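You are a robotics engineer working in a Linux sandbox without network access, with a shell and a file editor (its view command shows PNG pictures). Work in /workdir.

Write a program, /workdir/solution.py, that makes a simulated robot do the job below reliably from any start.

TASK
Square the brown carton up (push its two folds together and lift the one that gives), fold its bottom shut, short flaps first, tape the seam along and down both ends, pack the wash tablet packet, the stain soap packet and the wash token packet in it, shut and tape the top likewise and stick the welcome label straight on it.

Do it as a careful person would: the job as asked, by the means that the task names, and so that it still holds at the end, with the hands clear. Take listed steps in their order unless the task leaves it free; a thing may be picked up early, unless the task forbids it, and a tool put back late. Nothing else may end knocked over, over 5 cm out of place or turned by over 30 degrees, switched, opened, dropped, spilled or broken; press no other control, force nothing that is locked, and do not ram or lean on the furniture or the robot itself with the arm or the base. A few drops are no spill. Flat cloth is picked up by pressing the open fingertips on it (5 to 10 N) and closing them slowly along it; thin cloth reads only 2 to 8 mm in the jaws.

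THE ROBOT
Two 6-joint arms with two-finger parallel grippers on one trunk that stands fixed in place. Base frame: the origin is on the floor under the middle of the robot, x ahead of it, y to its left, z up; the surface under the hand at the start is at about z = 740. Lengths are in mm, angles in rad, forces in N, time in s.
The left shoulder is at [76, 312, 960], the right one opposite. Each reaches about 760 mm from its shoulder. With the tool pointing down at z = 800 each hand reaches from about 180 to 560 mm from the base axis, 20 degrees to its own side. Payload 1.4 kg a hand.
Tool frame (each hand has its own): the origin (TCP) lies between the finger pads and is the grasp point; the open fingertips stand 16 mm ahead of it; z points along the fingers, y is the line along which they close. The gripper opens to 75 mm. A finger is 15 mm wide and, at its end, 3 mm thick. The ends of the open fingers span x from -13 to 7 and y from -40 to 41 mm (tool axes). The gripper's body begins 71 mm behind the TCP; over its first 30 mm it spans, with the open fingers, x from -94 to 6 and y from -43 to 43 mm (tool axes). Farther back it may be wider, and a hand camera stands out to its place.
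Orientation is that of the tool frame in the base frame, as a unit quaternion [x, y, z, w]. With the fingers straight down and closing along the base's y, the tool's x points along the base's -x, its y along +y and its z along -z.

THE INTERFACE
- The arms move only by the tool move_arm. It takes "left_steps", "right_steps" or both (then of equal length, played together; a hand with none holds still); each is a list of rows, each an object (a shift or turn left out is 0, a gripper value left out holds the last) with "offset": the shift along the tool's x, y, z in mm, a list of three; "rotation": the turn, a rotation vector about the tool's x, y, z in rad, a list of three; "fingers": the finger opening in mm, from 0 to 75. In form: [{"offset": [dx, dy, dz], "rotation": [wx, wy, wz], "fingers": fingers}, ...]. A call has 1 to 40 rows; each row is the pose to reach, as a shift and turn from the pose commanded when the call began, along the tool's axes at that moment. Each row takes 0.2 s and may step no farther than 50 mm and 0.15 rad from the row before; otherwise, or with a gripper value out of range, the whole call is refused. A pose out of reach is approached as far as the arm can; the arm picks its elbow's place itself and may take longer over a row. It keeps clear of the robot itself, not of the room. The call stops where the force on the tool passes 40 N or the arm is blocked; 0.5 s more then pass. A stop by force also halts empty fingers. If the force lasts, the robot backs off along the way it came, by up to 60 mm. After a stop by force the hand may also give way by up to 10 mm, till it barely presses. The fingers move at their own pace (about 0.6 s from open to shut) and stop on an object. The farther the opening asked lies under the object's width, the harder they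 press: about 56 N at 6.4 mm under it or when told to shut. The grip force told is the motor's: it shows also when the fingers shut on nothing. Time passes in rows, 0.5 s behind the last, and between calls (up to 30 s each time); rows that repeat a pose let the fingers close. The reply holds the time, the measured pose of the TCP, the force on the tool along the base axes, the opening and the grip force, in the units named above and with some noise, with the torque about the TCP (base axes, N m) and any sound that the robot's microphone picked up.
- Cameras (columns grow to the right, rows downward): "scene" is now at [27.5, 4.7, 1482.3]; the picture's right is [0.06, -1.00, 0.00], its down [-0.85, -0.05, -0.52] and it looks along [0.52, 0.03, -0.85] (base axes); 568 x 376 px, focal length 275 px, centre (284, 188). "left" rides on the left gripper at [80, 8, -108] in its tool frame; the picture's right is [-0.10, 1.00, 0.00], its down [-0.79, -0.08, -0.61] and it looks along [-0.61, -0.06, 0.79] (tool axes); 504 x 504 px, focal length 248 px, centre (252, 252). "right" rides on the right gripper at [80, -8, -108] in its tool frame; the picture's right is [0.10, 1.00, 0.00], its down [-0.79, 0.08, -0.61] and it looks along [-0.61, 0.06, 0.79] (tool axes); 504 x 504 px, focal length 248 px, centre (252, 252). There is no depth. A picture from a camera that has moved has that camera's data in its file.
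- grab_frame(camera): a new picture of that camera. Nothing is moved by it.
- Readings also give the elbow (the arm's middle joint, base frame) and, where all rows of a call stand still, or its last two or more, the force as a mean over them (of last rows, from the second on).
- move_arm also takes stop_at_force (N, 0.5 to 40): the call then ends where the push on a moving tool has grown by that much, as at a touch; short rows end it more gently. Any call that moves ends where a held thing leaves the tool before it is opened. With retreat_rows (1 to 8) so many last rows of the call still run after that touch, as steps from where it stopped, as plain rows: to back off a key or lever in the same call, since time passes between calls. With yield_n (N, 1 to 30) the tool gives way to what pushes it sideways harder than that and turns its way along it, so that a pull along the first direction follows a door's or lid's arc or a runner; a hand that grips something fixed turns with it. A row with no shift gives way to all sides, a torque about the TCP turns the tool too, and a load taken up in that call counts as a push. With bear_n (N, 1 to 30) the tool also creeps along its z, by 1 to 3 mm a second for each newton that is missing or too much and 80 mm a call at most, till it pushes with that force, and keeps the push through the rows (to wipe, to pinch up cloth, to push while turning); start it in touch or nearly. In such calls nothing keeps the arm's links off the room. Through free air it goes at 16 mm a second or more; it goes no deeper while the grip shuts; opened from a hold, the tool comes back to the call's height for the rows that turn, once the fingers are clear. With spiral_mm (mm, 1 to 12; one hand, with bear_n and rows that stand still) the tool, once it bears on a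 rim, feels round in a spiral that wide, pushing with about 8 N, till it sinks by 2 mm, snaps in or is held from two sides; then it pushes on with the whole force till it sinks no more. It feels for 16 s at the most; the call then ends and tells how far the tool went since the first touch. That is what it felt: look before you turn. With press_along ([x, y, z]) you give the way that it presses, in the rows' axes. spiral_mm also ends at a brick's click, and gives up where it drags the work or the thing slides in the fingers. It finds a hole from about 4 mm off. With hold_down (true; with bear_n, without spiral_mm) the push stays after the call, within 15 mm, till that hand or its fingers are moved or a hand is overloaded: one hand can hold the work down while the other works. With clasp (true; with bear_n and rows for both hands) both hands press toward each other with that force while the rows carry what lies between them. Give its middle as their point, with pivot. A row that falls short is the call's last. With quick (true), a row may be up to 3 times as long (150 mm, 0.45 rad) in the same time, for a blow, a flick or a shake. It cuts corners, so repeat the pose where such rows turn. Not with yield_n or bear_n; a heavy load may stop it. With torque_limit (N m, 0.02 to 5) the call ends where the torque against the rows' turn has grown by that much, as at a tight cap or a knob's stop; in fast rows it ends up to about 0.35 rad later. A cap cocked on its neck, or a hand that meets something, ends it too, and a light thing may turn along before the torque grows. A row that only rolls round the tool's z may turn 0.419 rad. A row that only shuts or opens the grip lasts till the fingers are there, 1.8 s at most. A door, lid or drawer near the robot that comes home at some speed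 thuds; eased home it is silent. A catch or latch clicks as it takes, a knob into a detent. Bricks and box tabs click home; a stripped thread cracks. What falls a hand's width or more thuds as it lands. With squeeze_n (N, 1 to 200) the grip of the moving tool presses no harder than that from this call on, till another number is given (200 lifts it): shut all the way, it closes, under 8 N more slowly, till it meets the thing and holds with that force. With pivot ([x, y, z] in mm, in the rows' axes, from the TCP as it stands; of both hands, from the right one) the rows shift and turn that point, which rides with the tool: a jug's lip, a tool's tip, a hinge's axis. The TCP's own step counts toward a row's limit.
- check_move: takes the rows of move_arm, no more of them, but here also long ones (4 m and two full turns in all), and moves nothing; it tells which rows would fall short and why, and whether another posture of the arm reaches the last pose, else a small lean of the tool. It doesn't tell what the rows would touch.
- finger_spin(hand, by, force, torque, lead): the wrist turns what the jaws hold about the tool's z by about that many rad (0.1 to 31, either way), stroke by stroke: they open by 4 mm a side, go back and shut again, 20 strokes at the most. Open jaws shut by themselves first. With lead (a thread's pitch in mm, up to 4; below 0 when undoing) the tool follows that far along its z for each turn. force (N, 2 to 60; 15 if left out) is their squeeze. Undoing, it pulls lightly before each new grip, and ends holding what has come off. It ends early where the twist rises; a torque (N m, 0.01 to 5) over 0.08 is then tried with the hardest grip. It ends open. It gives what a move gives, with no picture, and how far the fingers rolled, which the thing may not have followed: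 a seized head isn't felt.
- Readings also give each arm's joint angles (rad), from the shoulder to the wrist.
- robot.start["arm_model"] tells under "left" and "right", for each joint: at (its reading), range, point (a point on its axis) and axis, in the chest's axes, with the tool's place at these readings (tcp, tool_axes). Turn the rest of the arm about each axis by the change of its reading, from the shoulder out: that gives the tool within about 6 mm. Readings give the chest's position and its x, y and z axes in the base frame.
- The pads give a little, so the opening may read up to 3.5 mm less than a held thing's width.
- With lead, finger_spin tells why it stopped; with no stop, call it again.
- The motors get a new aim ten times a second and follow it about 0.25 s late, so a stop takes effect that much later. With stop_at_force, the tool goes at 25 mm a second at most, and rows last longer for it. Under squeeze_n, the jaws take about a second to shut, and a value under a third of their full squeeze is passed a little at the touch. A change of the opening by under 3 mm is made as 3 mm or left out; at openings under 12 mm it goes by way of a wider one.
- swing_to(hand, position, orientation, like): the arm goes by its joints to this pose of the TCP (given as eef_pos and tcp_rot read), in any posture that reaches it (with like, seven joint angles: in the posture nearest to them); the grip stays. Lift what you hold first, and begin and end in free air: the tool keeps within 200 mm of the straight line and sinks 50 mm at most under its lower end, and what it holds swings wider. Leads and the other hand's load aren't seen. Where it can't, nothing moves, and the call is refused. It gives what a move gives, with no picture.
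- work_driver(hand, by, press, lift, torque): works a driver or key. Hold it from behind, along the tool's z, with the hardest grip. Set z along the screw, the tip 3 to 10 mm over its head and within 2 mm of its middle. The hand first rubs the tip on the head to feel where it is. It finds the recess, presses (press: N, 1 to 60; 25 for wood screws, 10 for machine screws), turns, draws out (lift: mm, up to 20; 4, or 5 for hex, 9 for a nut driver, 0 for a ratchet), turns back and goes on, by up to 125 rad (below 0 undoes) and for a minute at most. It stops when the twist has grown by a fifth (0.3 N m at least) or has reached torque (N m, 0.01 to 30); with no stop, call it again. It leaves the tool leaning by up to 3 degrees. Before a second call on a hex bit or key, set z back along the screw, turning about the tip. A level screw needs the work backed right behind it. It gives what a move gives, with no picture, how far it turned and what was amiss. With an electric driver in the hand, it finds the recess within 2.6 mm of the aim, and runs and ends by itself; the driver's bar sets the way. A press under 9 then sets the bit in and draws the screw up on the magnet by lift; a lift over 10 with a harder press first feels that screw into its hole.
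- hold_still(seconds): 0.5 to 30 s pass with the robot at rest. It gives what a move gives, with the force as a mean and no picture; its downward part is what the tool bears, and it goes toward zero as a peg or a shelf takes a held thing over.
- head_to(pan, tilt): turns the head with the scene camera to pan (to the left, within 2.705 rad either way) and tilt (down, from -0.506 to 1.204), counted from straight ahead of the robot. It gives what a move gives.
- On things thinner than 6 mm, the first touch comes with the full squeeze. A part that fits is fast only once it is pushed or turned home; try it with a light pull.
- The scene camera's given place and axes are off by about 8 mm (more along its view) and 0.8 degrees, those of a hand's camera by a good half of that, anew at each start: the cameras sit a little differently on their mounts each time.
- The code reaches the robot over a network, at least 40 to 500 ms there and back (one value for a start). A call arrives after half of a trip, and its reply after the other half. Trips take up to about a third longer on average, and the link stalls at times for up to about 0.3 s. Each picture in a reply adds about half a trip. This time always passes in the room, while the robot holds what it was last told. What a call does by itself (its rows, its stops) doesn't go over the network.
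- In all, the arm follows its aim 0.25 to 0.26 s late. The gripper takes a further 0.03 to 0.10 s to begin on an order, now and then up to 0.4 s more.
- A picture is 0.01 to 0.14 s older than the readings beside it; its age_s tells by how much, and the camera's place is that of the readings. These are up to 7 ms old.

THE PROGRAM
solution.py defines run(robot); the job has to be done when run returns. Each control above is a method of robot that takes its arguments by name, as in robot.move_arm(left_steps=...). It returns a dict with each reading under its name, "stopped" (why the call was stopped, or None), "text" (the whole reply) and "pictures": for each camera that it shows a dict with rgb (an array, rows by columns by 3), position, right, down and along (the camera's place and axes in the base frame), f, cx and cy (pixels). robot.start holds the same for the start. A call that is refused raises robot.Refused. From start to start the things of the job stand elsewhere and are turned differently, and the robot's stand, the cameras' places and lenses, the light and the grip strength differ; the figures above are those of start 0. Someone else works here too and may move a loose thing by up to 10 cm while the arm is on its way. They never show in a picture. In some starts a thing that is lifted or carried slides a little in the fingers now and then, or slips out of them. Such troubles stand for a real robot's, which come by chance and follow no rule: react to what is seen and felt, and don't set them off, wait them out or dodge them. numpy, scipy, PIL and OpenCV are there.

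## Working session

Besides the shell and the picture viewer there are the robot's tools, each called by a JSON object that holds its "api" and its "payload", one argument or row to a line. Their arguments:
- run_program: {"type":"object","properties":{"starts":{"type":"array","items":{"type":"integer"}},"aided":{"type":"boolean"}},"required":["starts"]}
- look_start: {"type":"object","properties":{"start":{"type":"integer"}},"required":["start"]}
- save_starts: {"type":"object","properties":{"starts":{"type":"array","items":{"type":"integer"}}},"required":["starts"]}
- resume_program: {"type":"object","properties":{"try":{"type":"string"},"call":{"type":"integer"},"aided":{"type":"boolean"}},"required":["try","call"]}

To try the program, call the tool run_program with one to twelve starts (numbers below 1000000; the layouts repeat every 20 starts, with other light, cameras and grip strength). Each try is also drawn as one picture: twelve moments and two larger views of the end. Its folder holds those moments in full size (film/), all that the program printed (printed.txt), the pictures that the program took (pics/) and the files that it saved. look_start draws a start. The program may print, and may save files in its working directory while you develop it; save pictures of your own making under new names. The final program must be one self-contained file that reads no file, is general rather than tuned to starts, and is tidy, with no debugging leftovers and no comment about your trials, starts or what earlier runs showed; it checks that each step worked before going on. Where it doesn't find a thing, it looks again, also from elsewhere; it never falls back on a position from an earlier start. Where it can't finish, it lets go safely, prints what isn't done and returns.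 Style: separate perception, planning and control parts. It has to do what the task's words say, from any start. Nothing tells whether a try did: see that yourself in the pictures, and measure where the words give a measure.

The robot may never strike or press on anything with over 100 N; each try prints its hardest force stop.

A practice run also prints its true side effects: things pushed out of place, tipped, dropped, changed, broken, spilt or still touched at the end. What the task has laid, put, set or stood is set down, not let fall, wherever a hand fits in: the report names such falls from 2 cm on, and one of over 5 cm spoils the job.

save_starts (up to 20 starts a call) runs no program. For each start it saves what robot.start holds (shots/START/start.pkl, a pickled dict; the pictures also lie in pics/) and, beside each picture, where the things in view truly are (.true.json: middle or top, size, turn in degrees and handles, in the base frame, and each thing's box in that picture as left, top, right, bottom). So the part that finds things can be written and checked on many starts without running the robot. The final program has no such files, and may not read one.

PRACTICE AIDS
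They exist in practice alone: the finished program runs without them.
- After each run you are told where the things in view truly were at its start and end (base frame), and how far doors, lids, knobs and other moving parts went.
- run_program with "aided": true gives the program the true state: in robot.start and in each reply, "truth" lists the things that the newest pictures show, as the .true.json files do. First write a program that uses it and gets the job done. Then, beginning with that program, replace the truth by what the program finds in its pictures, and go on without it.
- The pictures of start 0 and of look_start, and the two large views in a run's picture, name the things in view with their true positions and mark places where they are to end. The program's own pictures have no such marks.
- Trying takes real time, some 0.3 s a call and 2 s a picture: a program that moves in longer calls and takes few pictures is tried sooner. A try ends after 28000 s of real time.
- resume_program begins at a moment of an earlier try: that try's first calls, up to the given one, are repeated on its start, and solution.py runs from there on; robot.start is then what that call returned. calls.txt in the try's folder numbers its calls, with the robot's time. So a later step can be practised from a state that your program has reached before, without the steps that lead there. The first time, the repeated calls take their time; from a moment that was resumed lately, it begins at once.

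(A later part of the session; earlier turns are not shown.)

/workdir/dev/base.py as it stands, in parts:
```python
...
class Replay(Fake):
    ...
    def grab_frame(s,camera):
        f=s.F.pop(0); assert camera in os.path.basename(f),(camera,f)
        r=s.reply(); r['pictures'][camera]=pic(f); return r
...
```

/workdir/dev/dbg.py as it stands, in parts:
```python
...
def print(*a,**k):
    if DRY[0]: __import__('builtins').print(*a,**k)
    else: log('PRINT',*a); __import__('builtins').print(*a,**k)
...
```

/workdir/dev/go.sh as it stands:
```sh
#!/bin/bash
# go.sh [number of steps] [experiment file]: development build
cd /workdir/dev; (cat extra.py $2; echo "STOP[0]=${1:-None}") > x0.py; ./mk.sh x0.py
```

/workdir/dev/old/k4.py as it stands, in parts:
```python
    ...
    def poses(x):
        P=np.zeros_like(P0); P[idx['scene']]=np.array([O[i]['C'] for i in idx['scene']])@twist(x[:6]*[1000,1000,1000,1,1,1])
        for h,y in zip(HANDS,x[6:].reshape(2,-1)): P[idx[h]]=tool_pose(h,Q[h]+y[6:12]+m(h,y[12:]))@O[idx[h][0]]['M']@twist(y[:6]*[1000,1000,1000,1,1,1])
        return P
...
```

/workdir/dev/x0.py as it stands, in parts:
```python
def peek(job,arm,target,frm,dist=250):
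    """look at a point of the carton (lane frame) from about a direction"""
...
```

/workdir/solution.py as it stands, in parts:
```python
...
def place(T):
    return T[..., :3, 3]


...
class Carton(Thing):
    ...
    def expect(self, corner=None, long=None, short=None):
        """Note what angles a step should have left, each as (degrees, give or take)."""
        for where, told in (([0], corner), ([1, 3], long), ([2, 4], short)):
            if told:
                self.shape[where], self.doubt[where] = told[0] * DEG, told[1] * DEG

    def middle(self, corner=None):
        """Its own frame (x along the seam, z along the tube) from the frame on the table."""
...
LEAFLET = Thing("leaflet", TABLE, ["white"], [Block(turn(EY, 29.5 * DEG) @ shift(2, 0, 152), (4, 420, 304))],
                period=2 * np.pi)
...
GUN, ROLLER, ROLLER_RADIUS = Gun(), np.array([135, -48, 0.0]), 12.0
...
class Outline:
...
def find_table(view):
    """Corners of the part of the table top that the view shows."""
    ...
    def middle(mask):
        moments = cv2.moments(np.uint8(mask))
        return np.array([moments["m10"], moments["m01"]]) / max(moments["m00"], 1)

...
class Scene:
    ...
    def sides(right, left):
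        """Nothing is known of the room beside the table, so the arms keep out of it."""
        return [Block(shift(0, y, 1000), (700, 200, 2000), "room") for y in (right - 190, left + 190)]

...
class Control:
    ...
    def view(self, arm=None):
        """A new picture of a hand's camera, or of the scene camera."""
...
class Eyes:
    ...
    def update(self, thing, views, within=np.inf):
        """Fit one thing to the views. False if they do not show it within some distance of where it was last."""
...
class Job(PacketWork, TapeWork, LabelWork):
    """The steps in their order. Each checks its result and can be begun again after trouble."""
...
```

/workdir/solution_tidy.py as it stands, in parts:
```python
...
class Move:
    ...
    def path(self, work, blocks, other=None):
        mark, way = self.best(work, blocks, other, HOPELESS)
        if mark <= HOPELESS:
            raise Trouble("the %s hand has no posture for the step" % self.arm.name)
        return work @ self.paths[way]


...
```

View /workdir/runs/147_start149/film.png

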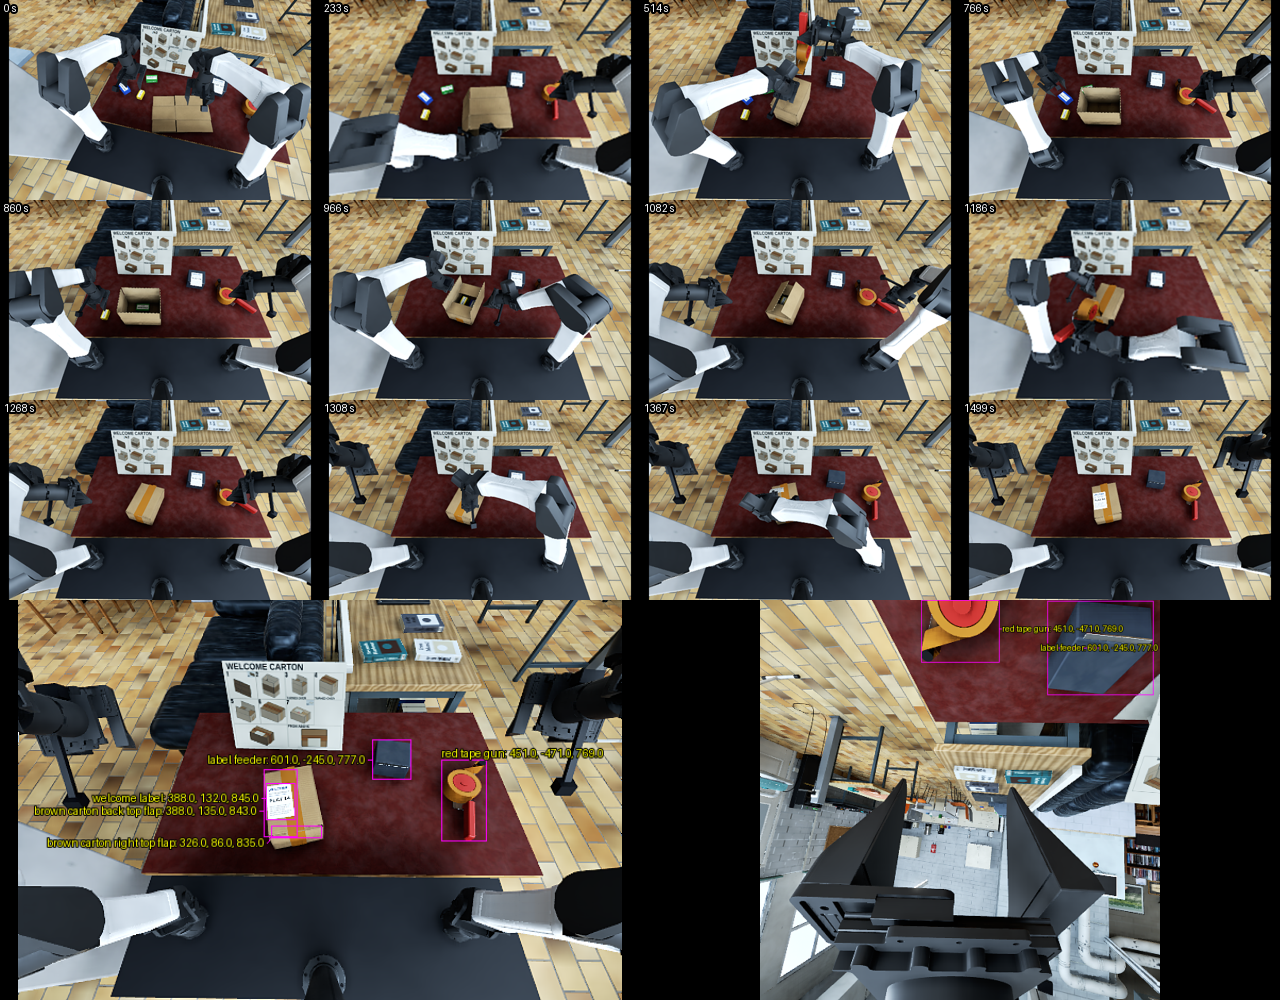

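```bash
cd /workdir/dev; cat ../src/p_eyes.py; cat mk.sh; grep -n "def load_job" -A22 *.py | head -60; grep -n "grab_frame" ../runs/147_start149/calls.txt | awk '{printf "%s(%s) ", $1,$2}' | sed 's/[0-9]*://g' | tail -c 900
```

```text
class Eyes:
    """Takes the pictures that perception needs and keeps the scene up to date."""

    def __init__(self, control, carton):
        self.control, self.scene, self.carton = control, control.scene, carton
        self.views = []         # those of the latest glance
        self.grip_bias = np.eye(4)

    def survey(self):
        """Look at the table from many postures, calibrate the arms and cameras by that, and find all things."""
        control, scene = self.control, self.scene
        self.stand_back(rest_pose, OPEN)
        control.note(control.robot.head_to(pan=0, tilt=1.05))
        overview = control.view()
        hand_views, postures = {arm: [] for arm in control.arms}, {arm: [] for arm in control.arms}
        for arm in control.arms:
            for q in survey_postures(arm, scene):
                control.travel(arm, arm.pose(q))
                hand_views[arm].append(control.view(arm))
                postures[arm].append(arm.q)
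            control.travel(arm, rest_pose(arm))
        for arm, views in {None: [overview], **hand_views}.items():
            control.excess[arm] = overexposure(views)
            for view in views:
                view.excess = control.excess[arm]
        camera, errors, agreement = calibrate([overview], hand_views, postures)
        if agreement < 0.25:
            raise Trouble("the cameras' pictures do not agree with each other")
        overview.put(overview.pose @ camera)
        for arm in control.arms:
            vars(arm).update(vars(adjusted(arm, errors[arm])))
            for view, q in zip(hand_views[arm], postures[arm]):
                view.put(arm.pose(q) @ arm.camera)
        views = hand_views[control.left] + hand_views[control.right]
        scene.table = find_table(overview)
        marks = {thing: find([overview], thing, scene.table) for thing in [self.carton] + PACKETS}
        common, camera, _ = level_frame(overview, views, {thing: found[0] for thing, found in marks.items() if found})
        for arm in control.arms:
            arm.base = common @ arm.base
        for view in views:
            view.put(common @ view.pose)
        overview.put(common @ overview.pose @ camera)
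        control.scene_camera, scene.table = overview.pose, find_table(overview)
        scene.unseen = scene.sides(scene.table[:, 1].min(), scene.table[:, 1].max())
        for thing in [LEAFLET, LABEL, GUN, self.carton] + PACKETS:
            if not self.update(thing, [overview] + views):
                raise Trouble("the %s is not to be found" % thing.name)

    def stand_back(self, where, opening=None):
        """Take both hands to their places; the higher one goes first, unless the other is in its way."""
        first, second = sorted(self.control.arms, key=lambda arm: -arm.tip()[2])
        for arm, excuses in ((first, [Trouble]), (second, []), (first, [])):
            if np.linalg.norm(place(where(arm)) - place(arm.pose())) > 40:
                with contextlib.suppress(*excuses):
                    self.control.travel(arm, where(arm), None if arm.holding else opening)

    def update(self, thing, views, within=np.inf):
        """Fit one thing to the views. False if they do not show it within some distance of where it was last."""
        scene = self.scene
        behind, last = scene.outlines([thing]), scene.poses.get(thing)
        found = find(views, thing, scene.table, behind, last)
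        if found and last is not None and gap_between(last, found[0])[0] > within:
            return False
        mark = found[2] if found else 1.5
        if thing in PACKETS and mark < (1.8 if len(views) > 1 else 1.6):       # from afar, its sides look much alike
            rolled = thing.rolled()
            near = None if last is None else shift(0, 0, rolled.level - thing.level) @ last
            better = find(views, rolled, scene.table, behind, near)
            if better and better[2] > mark + 0.15:
                found = better
                vars(thing).update(vars(rolled))
        if found:
            scene.poses[thing] = found[0]
            thing.reshape(found[1])
        return bool(found)

    def glance(self, thing, arms, within=150.0):
        """Look for a thing with the scene camera and with some hands, as they stand."""
        self.views = [self.control.view()] + [self.control.view(arm) for arm in arms]
        return self.update(thing, self.views, within)

    def view_held(self, arm, camera):
        """A view in which what a hand holds is not taken to hide itself."""
        thing, arm.holding = arm.holding, None
        view = self.control.view(camera)
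        arm.holding = thing
        return view

    def note_grip(self, arm):
        """See by how much a hand's camera misplaces a thing that has just been gripped."""
        self.grip_bias = camera_error(self.view_held(arm, arm), arm.holding.outline(arm.pose() @ inv(arm.grip)))

    def gauge_grip(self, arm):
        """See how the thing in a hand sits between its pads now."""
        views = [self.view_held(arm, None), self.view_held(arm, arm)]
        views[1].put(views[1].pose @ self.grip_bias)
        arm.grip = seen_grip(views, arm.holding, arm.pose(), arm.grip)

    def tell_stance(self, judge):
        """Find the carton, and let a judge (such as `half_shut`) tell its shape and which way up it is."""
        scene, carton = self.scene, self.carton
        self.stand_back(watch_pose)
        self.views = [self.control.view()] + [self.control.view(arm) for arm in self.control.arms]
        shape, scene.poses[carton] = judge(self.views, scene.table, scene.outlines([carton]), scene.poses[carton])
        vars(carton).update(vars(shape))

    def review(self):
        """Find anew the small things that are no longer where they were seen last. Returns them."""
        scene, view = self.scene, self.control.view()
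        moved = [thing for thing in PACKETS + [GUN] if thing in scene.poses and gone(view, thing, scene.poses[thing], scene.outlines([thing]))]
        for thing in moved:
            self.locate(thing)
        return moved

    def confirm(self, thing, arms):
        """Look again at a thing that has just been handled."""
        if not self.glance(thing, arms):
            self.locate(thing)

    def locate(self, thing):
        """Get the arms out of the way and find a thing; look from other places if that fails."""
        arms = [arm for arm in self.control.arms if not arm.holding]
        for where in (watch_pose, rest_pose) if thing is self.carton else (rest_pose, watch_pose):
            self.stand_back(where)
            if self.glance(thing, arms if where is watch_pose else [], np.inf):
                return self.scene.poses[thing]
        for arm in arms:
            for q in survey_postures(arm, self.scene, 3):
                self.control.travel(arm, arm.pose(q))
                if self.glance(thing, [arm], np.inf):
                    return self.scene.poses[thing]
            self.control.travel(arm, rest_pose(arm))
        raise Trouble("the %s is not to be found" % thing.name)


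#!/bin/bash
cat /workdir/src/[a-y]_*.py /workdir/dev/dbg.py /workdir/dev/$1 > /workdir/solution.py; cd /workdir; python3 -m py_compile solution.py
dbg.py:122:def load_job(f,robot):
dbg.py-123-    class Up(pickle.Unpickler):
dbg.py-124-        def persistent_load(s,k): return robot if k=='robot' else CLASSES[k[2:]] if k[:2]=='c:' else GLOBALS[k]
dbg.py-125-    return Up(open(f,'rb')).load()
dbg.py-126-def save_job(job,name):
dbg.py-127-    if DRY[0]: return
dbg.py-128-    job.control.reply={k:v for k,v in job.control.reply.items() if k not in('pictures','arm_model')}
dbg.py-129-    Pk(open('ck_%s_%d.pkl'%(name,CALLS[0]),'wb')).dump((job,CALLS[0],job.control.robot.known)); log('CK',name,CALLS[0])
dbg.py-130-def begin(robot):
dbg.py-131-    """a new job, or the one saved at the moment that is resumed"""
dbg.py-132-    robot=Spy(robot); r=robot.start
dbg.py-133-    if r['time']<1: return Job(robot),None
dbg.py-134-    st=os.getcwd().split('_')[-1]
dbg.py-135-    C=[]
dbg.py-136-    for f in sorted(glob.glob('/workdir/runs/*_%s/ck_*.pkl'%st),key=os.path.getmtime)[::-1][:120]:
dbg.py-137-        try: job,n,known=load_job(f,robot)
dbg.py-138-        except Exception as e: continue
dbg.py-139-        p=job.control.reply; d=sum(np.linalg.norm(np.subtract(p[k],r[k])) for k in('left_eef_pos','right_eef_pos'))
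dbg.py-140-        C.append((round(abs(p['time']-r['time'])/1.5)+round(d/1.5),len(C),f,p['time'],d))
dbg.py-141-    log('time',r['time'],[(c[0],c[3],round(c[4],1)) for c in sorted(C)[:3]])
dbg.py-142-    f=min(C)[2]; job,n,known=load_job(f,robot); CALLS[0]=n; robot.known={**known,**robot.known}; log('RESUMED',f); job.control.note(r)
dbg.py-143-    return job,os.path.basename(f)[3:].rsplit('_',1)[0]
dbg.py-144-def print(*a,**k):
46(860.1) 453(874.5) 454(875.0) 462(889.8) 463(890.3) 464(891.5) 467(899.0) 468(899.5) 469(900.1) 484(931.4) 485(932.0) 486(932.5) 488(936.8) 489(937.4) 499(957.3) 500(957.9) 501(958.4) 504(965.9) 505(966.5) 506(967.0) 526(996.8) 527(997.2) 528(997.8) 532(1011.8) 533(1012.4) 534(1013.0) 550(1038.2) 551(1038.7) 552(1039.2) 553(1040.7) 555(1048.3) 556(1048.8) 560(1055.1) 565(1066.4) 568(1072.9) 569(1073.5) 570(1073.9) 571(1075.5) 573(1082.1) 574(1082.6) 579(1089.9) 582(1095.6) 583(1096.2) 590(1108.2) 591(1108.7) 594(1126.1) 595(1126.6) 652(1254.7) 653(1255.2) 656(1265.3) 657(1265.8) 658(1266.3) 659(1267.6) 661(1270.7) 662(1271.2) 673(1290.2) 674(1290.8) 675(1292.7) 679(1307.6) 680(1308.1) 681(1308.6) 686(1326.9) 687(1327.4) 688(1327.9) 690(1334.4) 691(1335.1) 693(1337.0) 698(1343.1) 708(1361.7) 710(1366.6) 711(1367.2) 725(1406.8) 726(1407.4) 727(1407.9) 739(1491.5) 740(1492.0) 741(1492.5) 
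```

```bash
cd /workdir/dev; cat ../src/m_control.py; cat pv.py last.py miss.py
```

```text
# ======================================================================================================================
# Control
# ======================================================================================================================


def in_rows(paths, step, spin):
    """Cut paths of equal length into rows no longer than a step and a spin."""
    gaps = [gap_between(path[:-1], path[1:]) for path in paths.values()]
    time = np.r_[0, np.cumsum(np.max([np.maximum(d / step, a / spin) for d, a in gaps], 0) + 1e-6)]
    long = np.flatnonzero(np.diff(time) > 1)
    corners = np.unique(np.r_[0, long, long + 1, len(time) - 1])
    ticks = np.concatenate([np.linspace(time[a], time[b], int(np.ceil(time[b] - time[a])) + 1)[1:]
                            for a, b in zip(corners, corners[1:])])
    at = np.interp(ticks, time, np.arange(len(time)))
    leg = np.minimum(at.astype(int), len(time) - 2)
    return {arm: blend(path[leg], path[leg + 1], at - leg) for arm, path in paths.items()}


class Control:
    """Moves the two arms and takes pictures. Poses are true ones; the robot is told them in its own terms."""

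    def __init__(self, robot, scene):
        self.robot, self.scene = robot, scene
        self.left, self.right = self.arms = Arm("left"), Arm("right")
        self.left.other, self.right.other = self.right, self.left
        self.nominal = {arm: Arm(arm.name) for arm in self.arms}    # the arms as the robot believes them to be
        self.scene_camera = None                                    # its true pose, once that is known
        self.excess = {}                                            # of brightness, for each hand's camera and for None
        self.unsure = set(self.arms)                                # arms whose command is known only roughly
        self.halted, self.sounds = None, []
        self.note(robot.start)
        self.told = {arm: self.read_joints(arm) for arm in self.arms}       # the postures last commanded
        for arm, nominal in self.nominal.items():
            nominal.camera = inv(nominal.pose(self.told[arm])) @ told_pose(robot.start["pictures"][arm.name])
            arm.camera = nominal.camera

    def note(self, reply):
        self.reply = reply
        self.sounds += [str(value) for key, value in reply.items() if "heard" in key or "sound" in key]
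        for arm in self.arms:
            arm.q, arm.width = self.read_joints(arm), reply[arm.name + "_width"]

    def read_joints(self, arm):
        T = shift(self.reply[arm.name + "_eef_pos"])
        T[:3, :3] = Rotation.from_quat(self.reply[arm.name + "_tcp_rot"]).as_matrix()
        return self.nominal[arm].joints(T)

    def meant(self, arm):
        """The posture that the last command should give in free air."""
        return self.told[arm] - arm.sag(self.told[arm])

    def aim(self, arm):
        return arm.pose(self.meant(arm))

    def view(self, arm=None):
        """A new picture of a hand's camera, or of the scene camera."""
        name = arm.name if arm else "scene"
        picture = self.robot.grab_frame(camera=name)["pictures"][name]
        pose = told_pose(picture) if self.scene_camera is None else self.scene_camera
        if arm:
            arm.q = self.nominal[arm].joints(told_pose(picture) @ inv(self.nominal[arm].camera))
            pose = arm.pose() @ arm.camera
        return View(picture, pose, np.concatenate([a.hiding() for a in self.arms]), self.excess.get(arm, 0.0))

    def play(self, rows, fingers=None, **options):
        """Send rows of poses ({arm: poses}, of equal length). Returns how many were done before any halt.

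        `fingers` gives for an arm an opening, or a first and a last one.
        """
        postures = {arm: arm.joints(poses) for arm, poses in rows.items()}
        postures = {arm: within_limits(q + arm.sag(q)) for arm, q in postures.items()}
        count = len(next(iter(rows.values())))
        for first in range(0, count, 40):
            steps = {}
            for arm, q in postures.items():
                relative = inv(self.nominal[arm].pose(self.told[arm])) @ self.nominal[arm].pose(q[first:first + 40])
                steps[arm.name + "_steps"] = [dict(offset=p.tolist(), rotation=w.tolist())
                                              for p, w in zip(place(relative), rotvec(relative))]
                if fingers and arm in fingers:
                    ramp = np.linspace(*np.broadcast_to(fingers[arm], 2), count + 1)[1 + first:]
                    for row, opening in zip(steps[arm.name + "_steps"], ramp):
                        row["fingers"] = float(min(opening, OPEN))
            strain = {arm: self.told[arm] - arm.q for arm in rows}
            try:
                self.note(self.robot.move_arm(**steps, **options))
            except self.robot.Refused as refusal:
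                raise Trouble("a move was refused: %s" % refusal) from None
            shortfalls = ("%s: %s" % item for item in self.reply.items() if "out of reach" in item[0])
            self.halted = self.reply["stopped"] or next(shortfalls, None)
            if self.reply["stopped"]:       # a stop slackens both arms, and a loaded one gives way after it
                self.told = {arm: arm.q for arm in self.arms}
                self.unsure |= {arm for arm in self.arms if arm.holding or "left the tool" not in self.halted}
            elif self.halted:
                self.told.update({arm: arm.q + strain[arm] for arm in rows})
                self.unsure |= set(rows)
            if self.halted:
                return first + int(re.findall(r"row (\d+)", self.halted + " row 1")[0]) - 1
            self.told.update({arm: q[first:first + 40][-1] for arm, q in postures.items()})
        return count

    def follow(self, paths, step=20.0, spin=0.1, fingers=None, **options):
        """Go straight from pose to pose ({arm: pose or poses}), the hands in step with each other."""
        for _ in range(8):
            rows = in_rows({arm: np.r_[self.aim(arm)[None], np.reshape(path, (-1, 4, 4))] for arm, path in paths.items()}, step, spin)
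            done = self.play(rows, fingers, **options)
            if not self.halted:
                return
            if "left the tool" not in self.halted or any(arm.holding for arm in paths):
                break
            paths = {arm: poses[done:] for arm, poses in rows.items()}      # empty fingers that brush card can seem to lose it
            fingers = fingers and {arm: np.ravel(opening)[-1] for arm, opening in fingers.items()}
        raise Trouble("a move ended early: " + self.halted)

    def grip(self, arms, opening, **options):
        """Open or shut the jaws, and again if the robot halts them on the way."""
        for _ in range(3):
            self.play({arm: self.aim(arm)[None] for arm in arms}, dict.fromkeys(arms, opening), **options)
            if "left the tool" not in (self.halted or ""):
                break

    def lift(self, arms, by=50.0):
        """Stop pressing and go straight up."""
        self.follow({arm: shift(0, 0, np.array([6, by])) @ arm.pose() for arm in arms}, 12)

    def ease_off(self, arm, fingers=None):
        """Stop pressing and draw a hand back a little, as far as that can be done."""
        back = shift(0, 0, 20) @ arm.pose() @ shift(0, 0, -25)
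        self.play(in_rows({arm: np.array([self.aim(arm), arm.pose()])}, 10, 0.1), fingers)
        self.play(in_rows({arm: np.array([self.aim(arm), back])}, 10, 0.1))

    def restate(self, arm):
        """Tell a hand in free air its pose outright, if a call that ended early has left its command in doubt."""
        if arm in self.unsure:
            q = within_limits(self.told[arm], 0.05)
            self.told[arm], T = q, self.nominal[arm].pose(q)
            goal = dict(position=place(T).tolist(), orientation=Rotation.from_matrix(T[:3, :3]).as_quat().tolist())
            with contextlib.suppress(self.robot.Refused):
                self.note(self.robot.swing_to(hand=arm.name, like=np.insert(q, 2, 0).tolist(), **goal))
                self.unsure.discard(arm)

    def travel(self, arm, goal, opening=None, without=(), step=40.0):
        """Bring a hand to a pose through free air, round whatever is in the way."""
        q = arm.joints(goal)
        if joint_margin(q) < -0.02:
            raise Trouble("a place is out of the %s hand's reach" % arm.name)
        hand = arm.hand_balls()
        if opening is not None:
            hand = np.r_[arm.hand_balls(max(opening, arm.width)), finger_balls(min(opening, arm.width))]
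        for room in (22, 35, 50):
            self.restate(arm)
            way = route(arm, arm.q, q, hand, self.scene.blocks(without), arm.other.hiding(), room)
            postures = [np.linspace(a, b, int(np.abs(b - a).max() / 0.05) + 2)[1:] for a, b in zip(way, way[1:])]
            try:
                return self.follow({arm: arm.pose(np.concatenate(postures))}, step, 0.13 * step / 40, None if opening is None else {arm: opening})
            except Trouble:
                if room == 50 or "out of reach" not in (self.halted or ""):
                    raise

    def corrected(self, arm, goal, gain=1.0):
        """The command that should bring a hand to a pose under the load that it bears now."""
        return arm.pose(within_limits(self.meant(arm) + gain * (arm.joints(goal) - arm.q)))

    def settle(self, goals, within=1.5):
        """Take up the joints' sag and friction, so that the hands reach some poses, unless they rest on something."""
        def miss(arm):
            return np.linalg.norm(place(goals[arm] @ TIP) - arm.tip())

        aims, hardly_less = {arm: self.aim(arm) for arm in goals}, {arm: max(8, 0.7 * miss(arm)) for arm in goals}
        for last in (False, False, True):
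            if max(map(miss, goals)) < within:
                break
            resting = [arm for arm in goals if last and miss(arm) > hardly_less[arm]]
            self.follow({arm: aims[arm] if arm in resting else self.corrected(arm, T) for arm, T in goals.items()})


class Contact:
    """Leads a tool point from pose to pose while it bears on something, and learns what the stiffness model misses."""

    def __init__(self, arm, point=place(TIP)):
        self.arm, self.point = arm, point
        self.trim, self.goal, self.normal = np.zeros(6), None, None

    def at(self):
        return carry(self.arm.pose(), self.point)

    def command(self, goal, force=np.zeros(3)):
        arm, q = self.arm, self.arm.joints(goal)
        self.goal, self.normal = goal, unit(force + 1e-9) * np.any(force)
        return arm.pose(q + arm.strain(q, force, self.point) + self.trim)

    def learn(self, gain=0.6):
        """Trim the next commands by what the last one has missed, except in the direction of the force."""
        along = self.normal * ((self.at() - carry(self.goal, self.point)) @ self.normal)
        self.trim = np.clip(self.trim + gain * (self.arm.joints(shift(along) @ self.goal) - self.arm.q), -0.12, 0.12)


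import cv2,glob,sys,os,numpy as np
def picat(run,call):
    d='/workdir/runs/'+run
    F=sorted(glob.glob(d+'/pics/*.png'),key=lambda s:int(os.path.basename(s).split('_')[0]))
    calls=[int(l.split()[0]) for l in open(d+'/calls.txt') if 'grab_frame' in l]; calls=calls[-len(F):]
    return dict(zip(calls,F[-len(calls):]))[call]
if __name__=='__main__':
    I=[]
    for a in sys.argv[1:]:
        r,c=a.split(':'); I.append(cv2.imread(picat(r,int(c))))
    h=max(i.shape[0] for i in I); w=max(i.shape[1] for i in I); I=[np.pad(i,((0,h-i.shape[0]),(0,w-i.shape[1]),(0,0))) for i in I]
    n=min(3,len(I)) if len(I)!=4 else 2; I+=[I[0]*0]*(-len(I)%n)
    cv2.imwrite('/tmp/a.png',np.vstack([np.hstack(I[i:i+n]) for i in range(0,len(I),n)]))
import cv2,glob,sys,os,numpy as np
# last.py run kind first count [stride]: pictures of one camera, counted from the end (negative) or start
run,kind,a,n=sys.argv[1],sys.argv[2],int(sys.argv[3]),int(sys.argv[4]); st=int(sys.argv[5]) if len(sys.argv)>5 else 1
d='/workdir/runs/'+run
F=sorted(glob.glob(d+'/pics/*.png'),key=lambda s:int(os.path.basename(s).split('_')[0]))
calls=[int(l.split()[0]) for l in open(d+'/calls.txt') if 'grab_frame' in l]; F=F[-len(calls):]
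S=[(c,f) for c,f in zip(calls,F) if kind in os.path.basename(f)]
if a>0: a=next(i for i,(c,f) in enumerate(S) if c>=a)
I=[]
for c,f in S[a::st][:n]:
    i=cv2.imread(f); i=cv2.resize(i[60:310,90:470],(456,300)) if kind=='scene' else cv2.resize(i,(360,360))
    cv2.putText(i,str(c),(4,22),0,.7,(0,255,255),2); I.append(i)
k=3 if kind=='scene' else 4; I+=[I[0]*0]*(-len(I)%k)
cv2.imwrite('/tmp/a.png',np.vstack([np.hstack(I[i:i+k]) for i in range(0,len(I),k)]))
import cv2,glob,sys,os,numpy as np,re
# the hand camera's pictures during packing
R=[]
for run in sys.argv[1:]:
    d='/workdir/runs/'+run
    F=sorted(glob.glob(d+'/pics/*.png'),key=lambda s:int(os.path.basename(s).split('_')[0]))
    calls=[int(l.split()[0]) for l in open(d+'/calls.txt') if 'grab_frame' in l]; F=F[-len(calls):]
    kind=''.join(os.path.basename(f).split('_')[1][0] for f in F)
    gaps=[i+1 for i in range(len(calls)-1) if calls[i+1]-calls[i]>45]
    print(run,gaps,' '.join('%s%d'%(k,c) for k,c,i in zip(kind,calls,range(999)) if gaps[0]<=i<gaps[-1] and k!='r'))
```

```bash
cd /workdir/dev; sed -n 553,584p ../runs/147_start149/calls.txt | tr '\n' ';'; python3 pv.py 147_start149:555 147_start149:560 147_start149:565 147_start149:568 147_start149:573 147_start149:582; grep -n "def carry_low" -A32 ../src/r_job.py
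```

```text
553 1040.7 s grab_frame;554 1047.9 s move_arm;555 1048.3 s grab_frame;556 1048.8 s grab_frame;557 1052.2 s move_arm;558 1053.3 s move_arm;559 1054.7 s move_arm;560 1055.1 s grab_frame;561 1057.4 s move_arm;562 1060.5 s move_arm;563 1061.5 s swing_to;564 1066.0 s move_arm;565 1066.4 s grab_frame;566 1069.9 s move_arm;567 1072.6 s move_arm;568 1072.9 s grab_frame;569 1073.5 s grab_frame;570 1073.9 s grab_frame;571 1075.5 s grab_frame;572 1081.8 s move_arm;573 1082.1 s grab_frame;574 1082.6 s grab_frame;575 1086.0 s move_arm;576 1087.1 s move_arm;577 1088.1 s move_arm;578 1089.6 s move_arm;579 1089.9 s grab_frame;580 1092.9 s move_arm;581 1095.2 s move_arm;582 1095.6 s grab_frame;583 1096.2 s grab_frame;584 1098.5 s move_arm;92:    def carry_low(self, arm, thing, spot):
93-        """Take a packet or the gun to a spot, hardly lifting it."""
94-        def plan(pose):
95-            return self.ways([carrying_move(arm, thing, self.low_route(thing, spot))], HERE, thing)
96-
97-        path = self.approach(thing, plan, thing.opening)[arm]
98-        self.take(arm, thing, path[1])
99-        self.control.follow({arm: np.r_[path[2:-2], [shift(0, 0, 14) @ spot @ arm.grip]]}, 15)
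100-        self.set_down(arm, spot, thing.opening)
101-        self.control.lift([arm], 60)
102-
103-    def approach(self, thing, plan, opening=0.0):
104-        """Go to the start of the paths that plan(pose of the thing) gives, and see that the thing is still there."""
105-        width = thing.width
106-        for _ in range(4):
107-            pose = self.scene.poses[thing]
108-            paths = plan(pose)
109-            self.go_to_start(paths, opening)
110-            seen = self.eyes.glance(thing, paths)
111-            if not seen:
112-                self.eyes.locate(thing)
113-            if abs(thing.width - width) > 6:
114-                raise Trouble("the %s lies on another side than it seemed to" % thing.name)
115-            if seen and np.less(gap_between(pose, self.scene.poses[thing]), (10, 0.09)).all():
116-                return {arm: self.scene.poses[thing] @ inv(pose) @ path for arm, path in paths.items()}
117-        raise Trouble("the %s does not stay where it is seen" % thing.name)
118-
119-    def approach_carton(self, moves, facing, opening=0.0):
120-        """Approach the standing carton for some moves, whose frame is its middle, facing a given way."""
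121-        carton = self.carton
122-        return self.approach(carton, lambda pose: self.ways(moves, facing(pose) @ carton.middle(), carton), opening)
123-
124-
```

View /tmp/a.png

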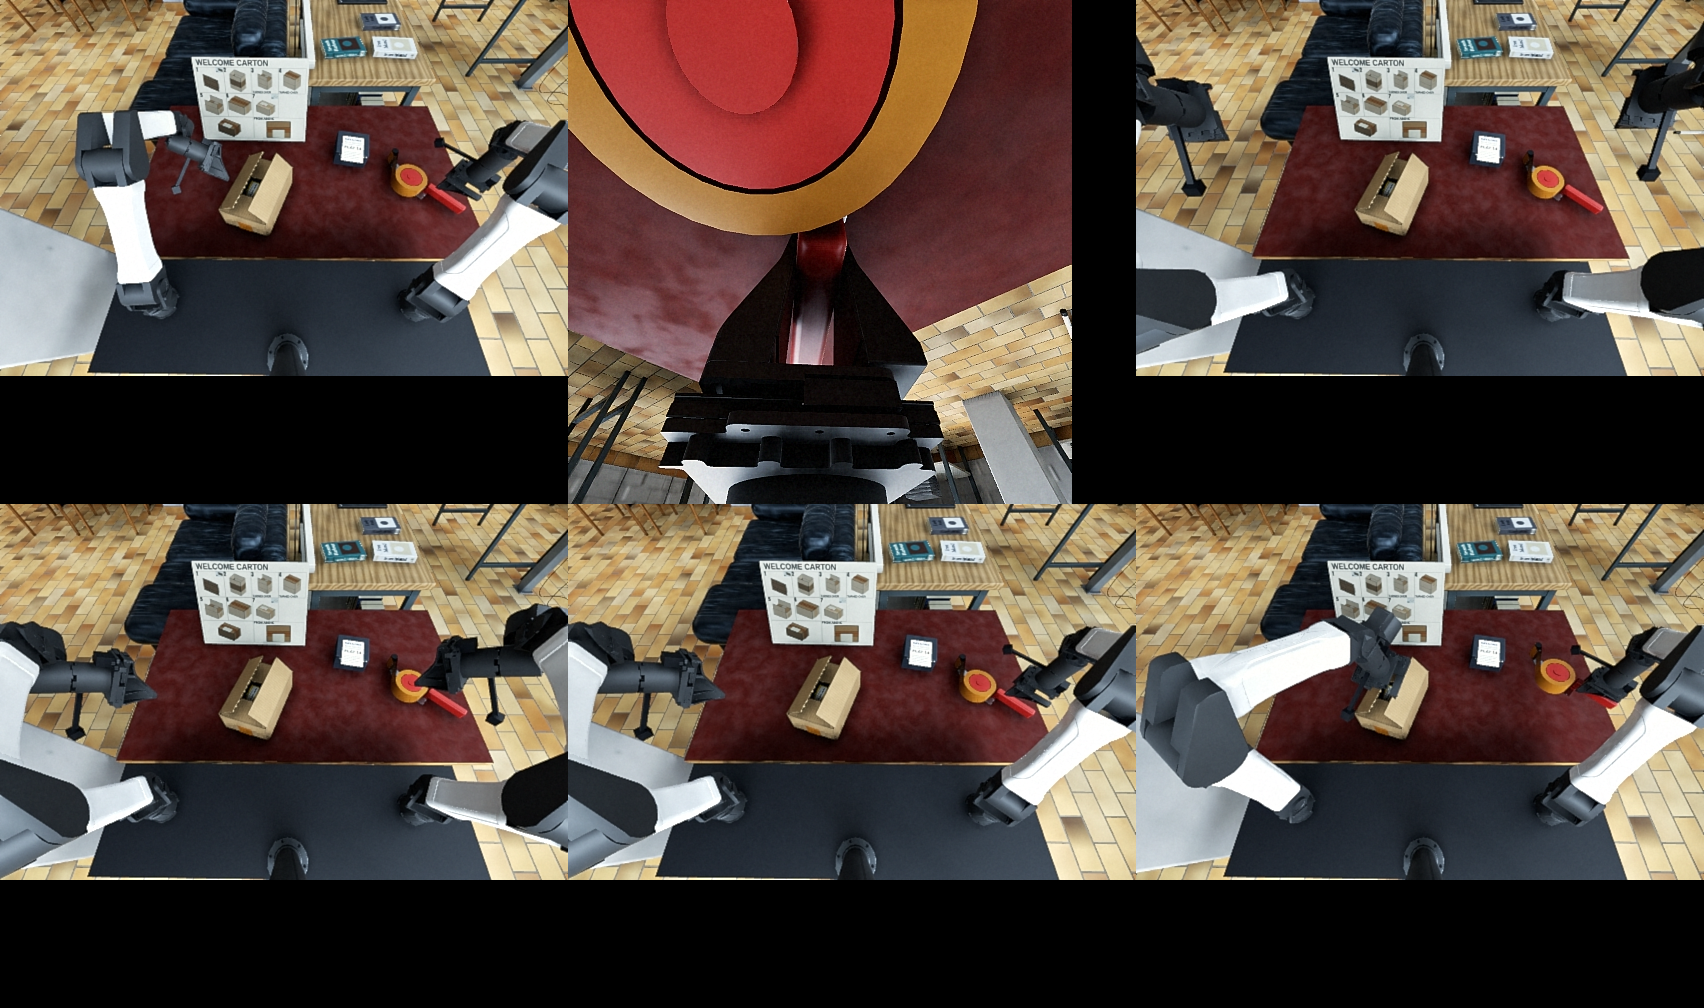

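```bash
cd /workdir/dev; cat > e_ends.py <<'E'
def run(robot):
    robot=Spy(robot); job=Job(robot); c=job.control; s=job.scene; k=job.carton
    v=c.view(); s.table=find_table(v); s.unseen=s.sides(s.table[:,1].min(),s.table[:,1].max())
    k.stance='on bottom'; k.expect(corner=(89,2),long=(89,2),short=(90,3))
    for t in (LEAFLET,GUN): job.eyes.update(t,[v])
    if not job.eyes.update(k,[v]): print('no carton'); return
    p=s.poses[k]; print('carton',place(p).round(),round(np.degrees(np.arctan2(p[1,0],p[0,0]))))
    M=p@k.middle(); print('middle',place(M).round())
    for t,f in(([110,0,-40],[.65,-.7,.35]),([-110,0,-40],[-.65,-.7,.35])):
        try: peek(job,job.left,t,f,230)
        except Trouble as e: print('peek',e)
E
./go.sh None e_ends.py; grep -n "^LANE" ../solution.py; for s in 138 139 140 141 142 143 144 145 146 147 148 149; do echo -n "$s:$(tail -1 ../runs/147_start$s/calls.txt | cut -d' ' -f1) "; done
```

```text
1524:LANE = shift(0, 0, LONG_HINGE + 2) @ turn(EZ, np.pi)
138:772 139:780 140:760 141:776 142:738 143:797 144:771 145:795 146:789 147:760 148:742 149:743 
```

{"api": "resume_program", "payload": {
  "try": "147_start149",
  "call": 743
}}

```text
start 149: the program crashed; ended at 1499 s after 0 calls; force stops 0; side effects: none; picture: runs/148_start149/film.png
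truly, at the start (base frame, mm): brown carton middle [343.0, 38.0, 742.0], turned -77.0 degrees; wash tablet packet middle [454.0, 390.0, 758.0], turned 51.0 degrees; brown carton inside top [299.0, 29.0, 818.0], turned -77.0 degrees; stain soap packet middle [581.0, 218.0, 755.0], turned -74.0 degrees; wash token packet middle [429.0, 257.0, 755.0], turned 173.0 degrees; welcome label middle [575.0, -240.0, 815.0], turned -100.0 degrees; brown carton back wall middle [376.0, -108.0, 751.0], turned to 178.0 degrees (shut 90.0, open 0.0); brown carton back bottom flap middle [289.0, -127.0, 751.0], turned to 0.0 degrees (shut 90.0, open 0.0); brown carton back top flap middle [462.0, -88.0, 751.0], turned to 0.0 degrees (shut 90.0, open 0.0); brown carton front bottom flap middle [256.0, 19.0, 742.0], turned to 0.0 degrees (shut 90.0, open 0.0); brown carton left bottom flap middle [252.0, 54.0, 748.0], turned to 0.0 degrees (shut 90.0, open 0.0); brown carton left wall middle [335.0, 73.0, 748.0], turned to 2.0 degrees (shut 90.0, open 0.0); brown carton left top flap middle [418.0, 91.0, 748.0], turned to 0.0 degrees (shut 90.0, open 0.0); brown carton front top flap middle [429.0, 58.0, 742.0], turned to 0.0 degrees (shut 90.0, open 0.0); label feeder middle [601.0, -245.0, 777.0], turned -100.0 degrees
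truly, at the end (base frame, mm): brown carton middle [416.0, 23.0, 792.0], turned -169.0 degrees; wash tablet packet middle [406.0, 58.0, 765.0], turned 10.0 degrees; brown carton inside top [402.0, 99.0, 748.0], turned -169.0 degrees; stain soap packet middle [391.0, 126.0, 762.0], turned -170.0 degrees; wash token packet middle [397.0, 122.0, 792.0], turned -170.0 degrees; welcome label middle [388.0, 132.0, 845.0], turned -80.0 degrees; red tape gun middle [451.0, -471.0, 769.0], turned -16.0 degrees; brown carton back top flap middle [388.0, 135.0, 843.0], turned to 90.4 degrees (shut 90.0, open 0.0); brown carton back wall middle [381.0, 173.0, 792.0], turned to 92.6 degrees (shut 90.0, open 0.0); label feeder middle [601.0, -245.0, 777.0], turned -100.0 degrees; brown carton left top flap middle [471.0, 110.0, 837.0], turned to 93.2 degrees (shut 90.0, open 0.0); brown carton right top flap middle [326.0, 86.0, 835.0], turned to 95.6 degrees (shut 90.0, open 0.0)
truly, parts that move: brown carton back wall turns from 90 (shut) to 0 (open) degrees: 178 at the start, 49.4 to 178 on the way, 92.6 at the end; brown carton back bottom flap turns from 90 (shut) to 0 (open) degrees: 0 at the start, -3.2 to 90.4 on the way, 90 at the end; brown carton back top flap turns from 90 (shut) to 0 (open) degrees: 0 at the start, -2 to 90.5 on the way, 90.4 at the end; brown carton front bottom flap turns from 90 (shut) to 0 (open) degrees: 0 at the start, -0.8 to 90.4 on the way, 90 at the end; brown carton left bottom flap turns from 90 (shut) to 0 (open) degrees: 0 at the start, 0 to 164.4 on the way, 89.7 at the end; brown carton left wall turns from 90 (shut) to 0 (open) degrees: 2 at the start, 2 to 130.6 on the way, 87.4 at the end; brown carton left top flap turns from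 90 (shut) to 0 (open) degrees: 0 at the start, -0.1 to 166.8 on the way, 93.2 at the end; brown carton front top flap turns from 90 (shut) to 0 (open) degrees: 0 at the start, -2.5 to 90.4 on the way, 90.1 at the end
Traceback (most recent call last):
  File "solution.py", line 3277, in run
    robot=Spy(robot); job=Job(robot); c=job.control; s=job.scene; k=job.carton
                          ~~~^^^^^^^
  File "solution.py", line 2191, in __init__
    self.control = Control(robot, self.scene)
                   ~~~~~~~^^^^^^^^^^^^^^^^^^^
  File "solution.py", line 1798, in __init__
    nominal.camera = inv(nominal.pose(self.told[arm])) @ told_pose(robot.start["pictures"][arm.name])
                                                                   ~~~~~~~~~~~~~~~~~~~~~~~^^^^^^^^^^
KeyError: 'left'
```

```bash
cd /workdir; ls -la solution*.py; cmp solution_147.py runs/147_start138/solution.py && echo "147 copy is the tested one"; ls runs | tail -3; cd dev; grep -n "class Spy" -A28 dbg.py
```

```text
-rw-r--r-- 1 agent agent 171483 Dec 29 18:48 solution.py
-rw-r--r-- 1 agent agent 156114 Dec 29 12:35 solution_116.py
-rw-r--r-- 1 agent agent 156498 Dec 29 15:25 solution_121.py
-rw-r--r-- 1 agent agent 156747 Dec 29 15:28 solution_122.py
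-rw-r--r-- 1 agent agent 157564 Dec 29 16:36 solution_136.py
-rw-r--r-- 1 agent agent 158637 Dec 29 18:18 solution_147.py
-rw-r--r-- 1 agent agent 158023 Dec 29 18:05 solution_tidy.py
147 copy is the tested one
147_start148
147_start149
148_start149
34:class Spy:
35-    def __init__(s,robot): s._r=robot; s.start=robot.start; s.Refused=robot.Refused; s.truth={}; s.known={}; s.recent={}; s.take(robot.start)
36-    def fresh(s): return s.recent
37-    def take(s,r): s.truth=tdict(r.get('truth',[])); s.known.update(s.truth); s.last=r
38-    def __getattr__(s,n):
39-        f=getattr(s._r,n)
40-        def g(**k):
41-            r=f(**k); CALLS[0]+=1; s.take(r)
42-            if n=='grab_frame':
43-                if getattr(s,'moved',1) and k['camera']=='scene': s.recent={}; s.moved=0
44-                s.recent.update(s.truth)
45-            else: s.moved=1
46-            return r
47-        return g
48-def carton_from_truth(t,Wd=90):
49-    for n,k in(('left wall',0),('right wall',0),('back wall',1)):
50-        if n in t: Wd=180-t[n]['now'] if k else t[n]['now']; break
51-    fl={n:v['now'] for n,v in t.items() if 'flap' in n}
52-    c,s=75*np.cos(np.radians(Wd)),75*np.sin(np.radians(Wd)); K=np.array([[-110-c,s,0],[110-c,s,0],[110+c,-s,0],[-110+c,-s,0]]); a_=[];b_=[]
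53-    for i,w in enumerate(['front','right','back','left']):
54-        a,b=K[i],K[(i+1)%4]; n=np.cross(EZ,unit(b-a)); m=(a+b)/2+1.5*n; h=46.7 if i%2 else 50.7
55-        k='carton' if i==0 else w+' wall'
56-        if k in t: a_.append(m); b_.append(t[k]['centre'])
57-        for e,en in((1,'top'),(-1,'bottom')):
58-            k=f'{w} {en} flap'
59-            if k in t:
60-                an=np.radians(fl[k]); pv=m+e*h*EZ; a_+=[pv,pv+38.2*(e*EZ*np.cos(an)-n*np.sin(an))]; b_+=[t[k]['pivot'],t[k]['centre']]
61-    if len(a_)<4: return None,Wd,fl
62-    a_=np.array(a_);b_=np.array(b_); R=Rotation.align_vectors(b_-b_.mean(0),a_-a_.mean(0))[0].as_matrix(); T=shift(b_.mean(0)-R@a_.mean(0)); T[:3,:3]=R
```

```bash
cd /workdir/dev; python3 - <<'E'
s=open('e_ends.py').read()
s=s.replace("robot=Spy(robot); job=Job(robot);","robot=Spy(robot); robot.start=dict(robot.start,pictures={n:robot.grab_frame(camera=n)['pictures'][n] for n in('left','right')}); job=Job(robot);")
open('e_ends.py','w').write(s)
E
./go.sh None e_ends.py; tail -12 ../solution.py
```

```text
def run(robot):
    robot=Spy(robot); robot.start=dict(robot.start,pictures={n:robot.grab_frame(camera=n)['pictures'][n] for n in('left','right')}); job=Job(robot); c=job.control; s=job.scene; k=job.carton
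    v=c.view(); s.table=find_table(v); s.unseen=s.sides(s.table[:,1].min(),s.table[:,1].max())
    k.stance='on bottom'; k.expect(corner=(89,2),long=(89,2),short=(90,3))
    for t in (LEAFLET,GUN): job.eyes.update(t,[v])
    if not job.eyes.update(k,[v]): print('no carton'); return
    p=s.poses[k]; print('carton',place(p).round(),round(np.degrees(np.arctan2(p[1,0],p[0,0]))))
    M=p@k.middle(); print('middle',place(M).round())
    for t,f in(([110,0,-40],[.65,-.7,.35]),([-110,0,-40],[-.65,-.7,.35])):
        try: peek(job,job.left,t,f,230)
        except Trouble as e: print('peek',e)
STOP[0]=None
```

{"api": "resume_program", "payload": {
  "try": "147_start149",
  "call": 743
}}

```text
start 149: the program ran to its end; ended at 1513 s after 8 calls; force stops 0; side effects: none; picture: runs/149_start149/film.png
truly, at the start (base frame, mm): brown carton middle [343.0, 38.0, 742.0], turned -77.0 degrees; wash tablet packet middle [454.0, 390.0, 758.0], turned 51.0 degrees; brown carton inside top [299.0, 29.0, 818.0], turned -77.0 degrees; stain soap packet middle [581.0, 218.0, 755.0], turned -74.0 degrees; wash token packet middle [429.0, 257.0, 755.0], turned 173.0 degrees; welcome label middle [575.0, -240.0, 815.0], turned -100.0 degrees; brown carton back wall middle [376.0, -108.0, 751.0], turned to 178.0 degrees (shut 90.0, open 0.0); brown carton back bottom flap middle [289.0, -127.0, 751.0], turned to 0.0 degrees (shut 90.0, open 0.0); brown carton back top flap middle [462.0, -88.0, 751.0], turned to 0.0 degrees (shut 90.0, open 0.0); brown carton front bottom flap middle [256.0, 19.0, 742.0], turned to 0.0 degrees (shut 90.0, open 0.0); brown carton left bottom flap middle [252.0, 54.0, 748.0], turned to 0.0 degrees (shut 90.0, open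 0.0); brown carton left wall middle [335.0, 73.0, 748.0], turned to 2.0 degrees (shut 90.0, open 0.0); brown carton left top flap middle [418.0, 91.0, 748.0], turned to 0.0 degrees (shut 90.0, open 0.0); brown carton front top flap middle [429.0, 58.0, 742.0], turned to 0.0 degrees (shut 90.0, open 0.0); label feeder middle [601.0, -245.0, 777.0], turned -100.0 degrees
truly, at the end (base frame, mm): brown carton middle [416.0, 23.0, 792.0], turned -169.0 degrees; welcome label middle [388.0, 132.0, 845.0], turned -80.0 degrees; brown carton left top flap middle [471.0, 110.0, 837.0], turned to 93.2 degrees (shut 90.0, open 0.0); brown carton back top flap middle [388.0, 135.0, 843.0], turned to 90.4 degrees (shut 90.0, open 0.0); brown carton left wall middle [508.0, 119.0, 792.0], turned to 87.4 degrees (shut 90.0, open 0.0); brown carton front top flap middle [409.0, 61.0, 843.0], turned to 90.1 degrees (shut 90.0, open 0.0); brown carton back wall middle [381.0, 173.0, 792.0], turned to 92.6 degrees (shut 90.0, open 0.0); brown carton right top flap middle [326.0, 86.0, 835.0], turned to 95.6 degrees (shut 90.0, open 0.0); brown carton right wall middle [289.0, 77.0, 792.0], turned to 87.4 degrees (shut 90.0, open 0.0); leaflet middle [776.0, 136.0, 873.0], turned -92.0 degrees; red tape gun middle [451.0, -471.0, 769.0], turned -16.0 degrees; label feeder middle [601.0, -245.0, 777.0], turned -100.0 degrees
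truly, parts that move: brown carton back wall turns from 90 (shut) to 0 (open) degrees: 178 at the start, 92.6 to 178 on the way, 92.6 at the end; brown carton back bottom flap turns from 90 (shut) to 0 (open) degrees: 0 at the start, 0 to 0 on the way, 0 at the end; brown carton back top flap turns from 90 (shut) to 0 (open) degrees: 0 at the start, 0 to 90.4 on the way, 90.4 at the end; brown carton front bottom flap turns from 90 (shut) to 0 (open) degrees: 0 at the start, 0 to 0 on the way, 0 at the end; brown carton left bottom flap turns from 90 (shut) to 0 (open) degrees: 0 at the start, 0 to 0 on the way, 0 at the end; brown carton left wall turns from 90 (shut) to 0 (open) degrees: 2 at the start, 2 to 87.4 on the way, 87.4 at the end; brown carton left top flap turns from 90 (shut) to 0 (open) degrees: 0 at the start, 0 to 93.2 on the way, 93.2 at the end; brown carton front top flap turns from 90 (shut) to 0 (open) degrees: 0 at the start, 0 to 90.1 on the way, 90.1 at the end
carton [397.  85. 740.] 10
middle [397.  85. 793.]
```

```bash
cd /workdir/dev; cat > endsheet.py <<'E'
import cv2,glob,sys,os,numpy as np
R=[]
for run in sys.argv[1:]:
    F=sorted(glob.glob('/workdir/runs/%s/pics/*left*.png'%run),key=lambda s:int(os.path.basename(s).split('_')[0]))[-2:]
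    I=np.hstack([np.clip((cv2.imread(f)[90:390,100:400]/255.)**.7*255,0,255).astype('uint8') for f in F])
    cv2.putText(I,run.split('start')[-1],(4,22),0,.8,(0,255,255),2); R.append(I)
R+=[R[0]*0]*(len(R)%2 and len(R)>1)
cv2.imwrite('/tmp/a.png',np.vstack([np.hstack(R[i:i+2]) for i in range(0,len(R),2)]))
E
ls ../runs/149_start149/pics; python3 endsheet.py 149_start149
```

```text
806_left.json
806_left.png
807_right.json
807_right.png
808_scene.json
808_scene.png
811_left.json
811_left.png
813_left.json
813_left.png
```

View /tmp/a.png

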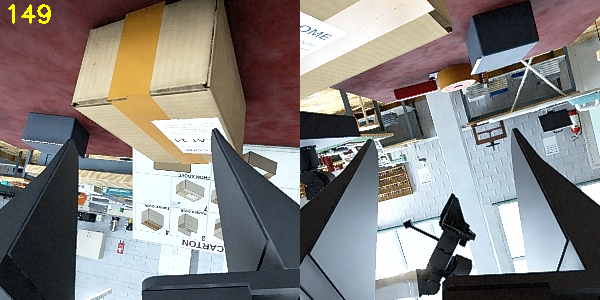

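View /workdir/runs/149_start149/pics/813_left.png

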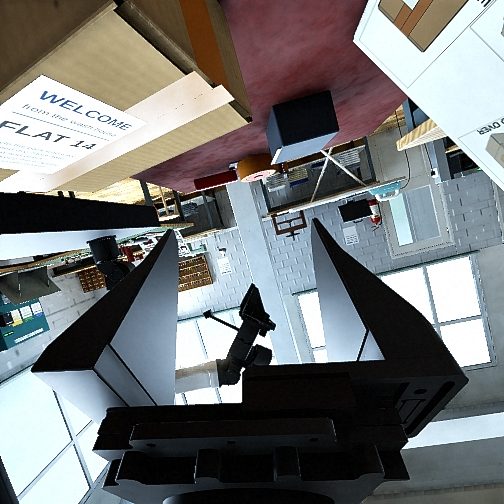

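```bash
cd /workdir; cat runs/149_start149/log.txt; grep -n "def view_axis" -A8 solution.py
```

```text
SEE #3 leaflet 1.98 [677 123  -1]
SEE #3 tape gun 1.88 [ 452 -486  -17]
SEE #3 carton 1.99 [397  85  10] [88 89 90 89 90]
PRINT carton [397.  85. 740.] 10
PRINT middle [397.  85. 793.]
peek 0.3560266206100111 270.7112934914002 [ 0.6 -0.5  0.6]
   #5 t1507 l [228 141 903] lag [ 2 -1  2] F [2 0 1] w 74.9 m0.50
peek 0.46867158178484586 237.55571113568152 [-0.3 -0.8  0.5]
   #7 t1512 l [509 158 934] lag [1 1 1] F [-5 -2 -1] w 74.9 m0.24
1274:def view_axis(arm):
1275-    """The middle of that part of a hand's picture which the fingers leave free, as a frame in the tool frame."""
1276-    return arm.camera @ turn(EX, 22 * DEG)
1277-
1278-
1279-def survey_postures(arm, scene, count=10):
1280-    """Postures that differ as much as they can while the hand's camera looks at the table's middle."""
1281-    q = np.random.default_rng(1).uniform([-0.3, -0.6, 0.9, -1.0, 0.6, -1.8], [1.3, 1.0, 2.4, 1.35, 2.55, 1.8], (6000, 6))
1282-    eyes = arm.pose(q) @ view_axis(arm)
```

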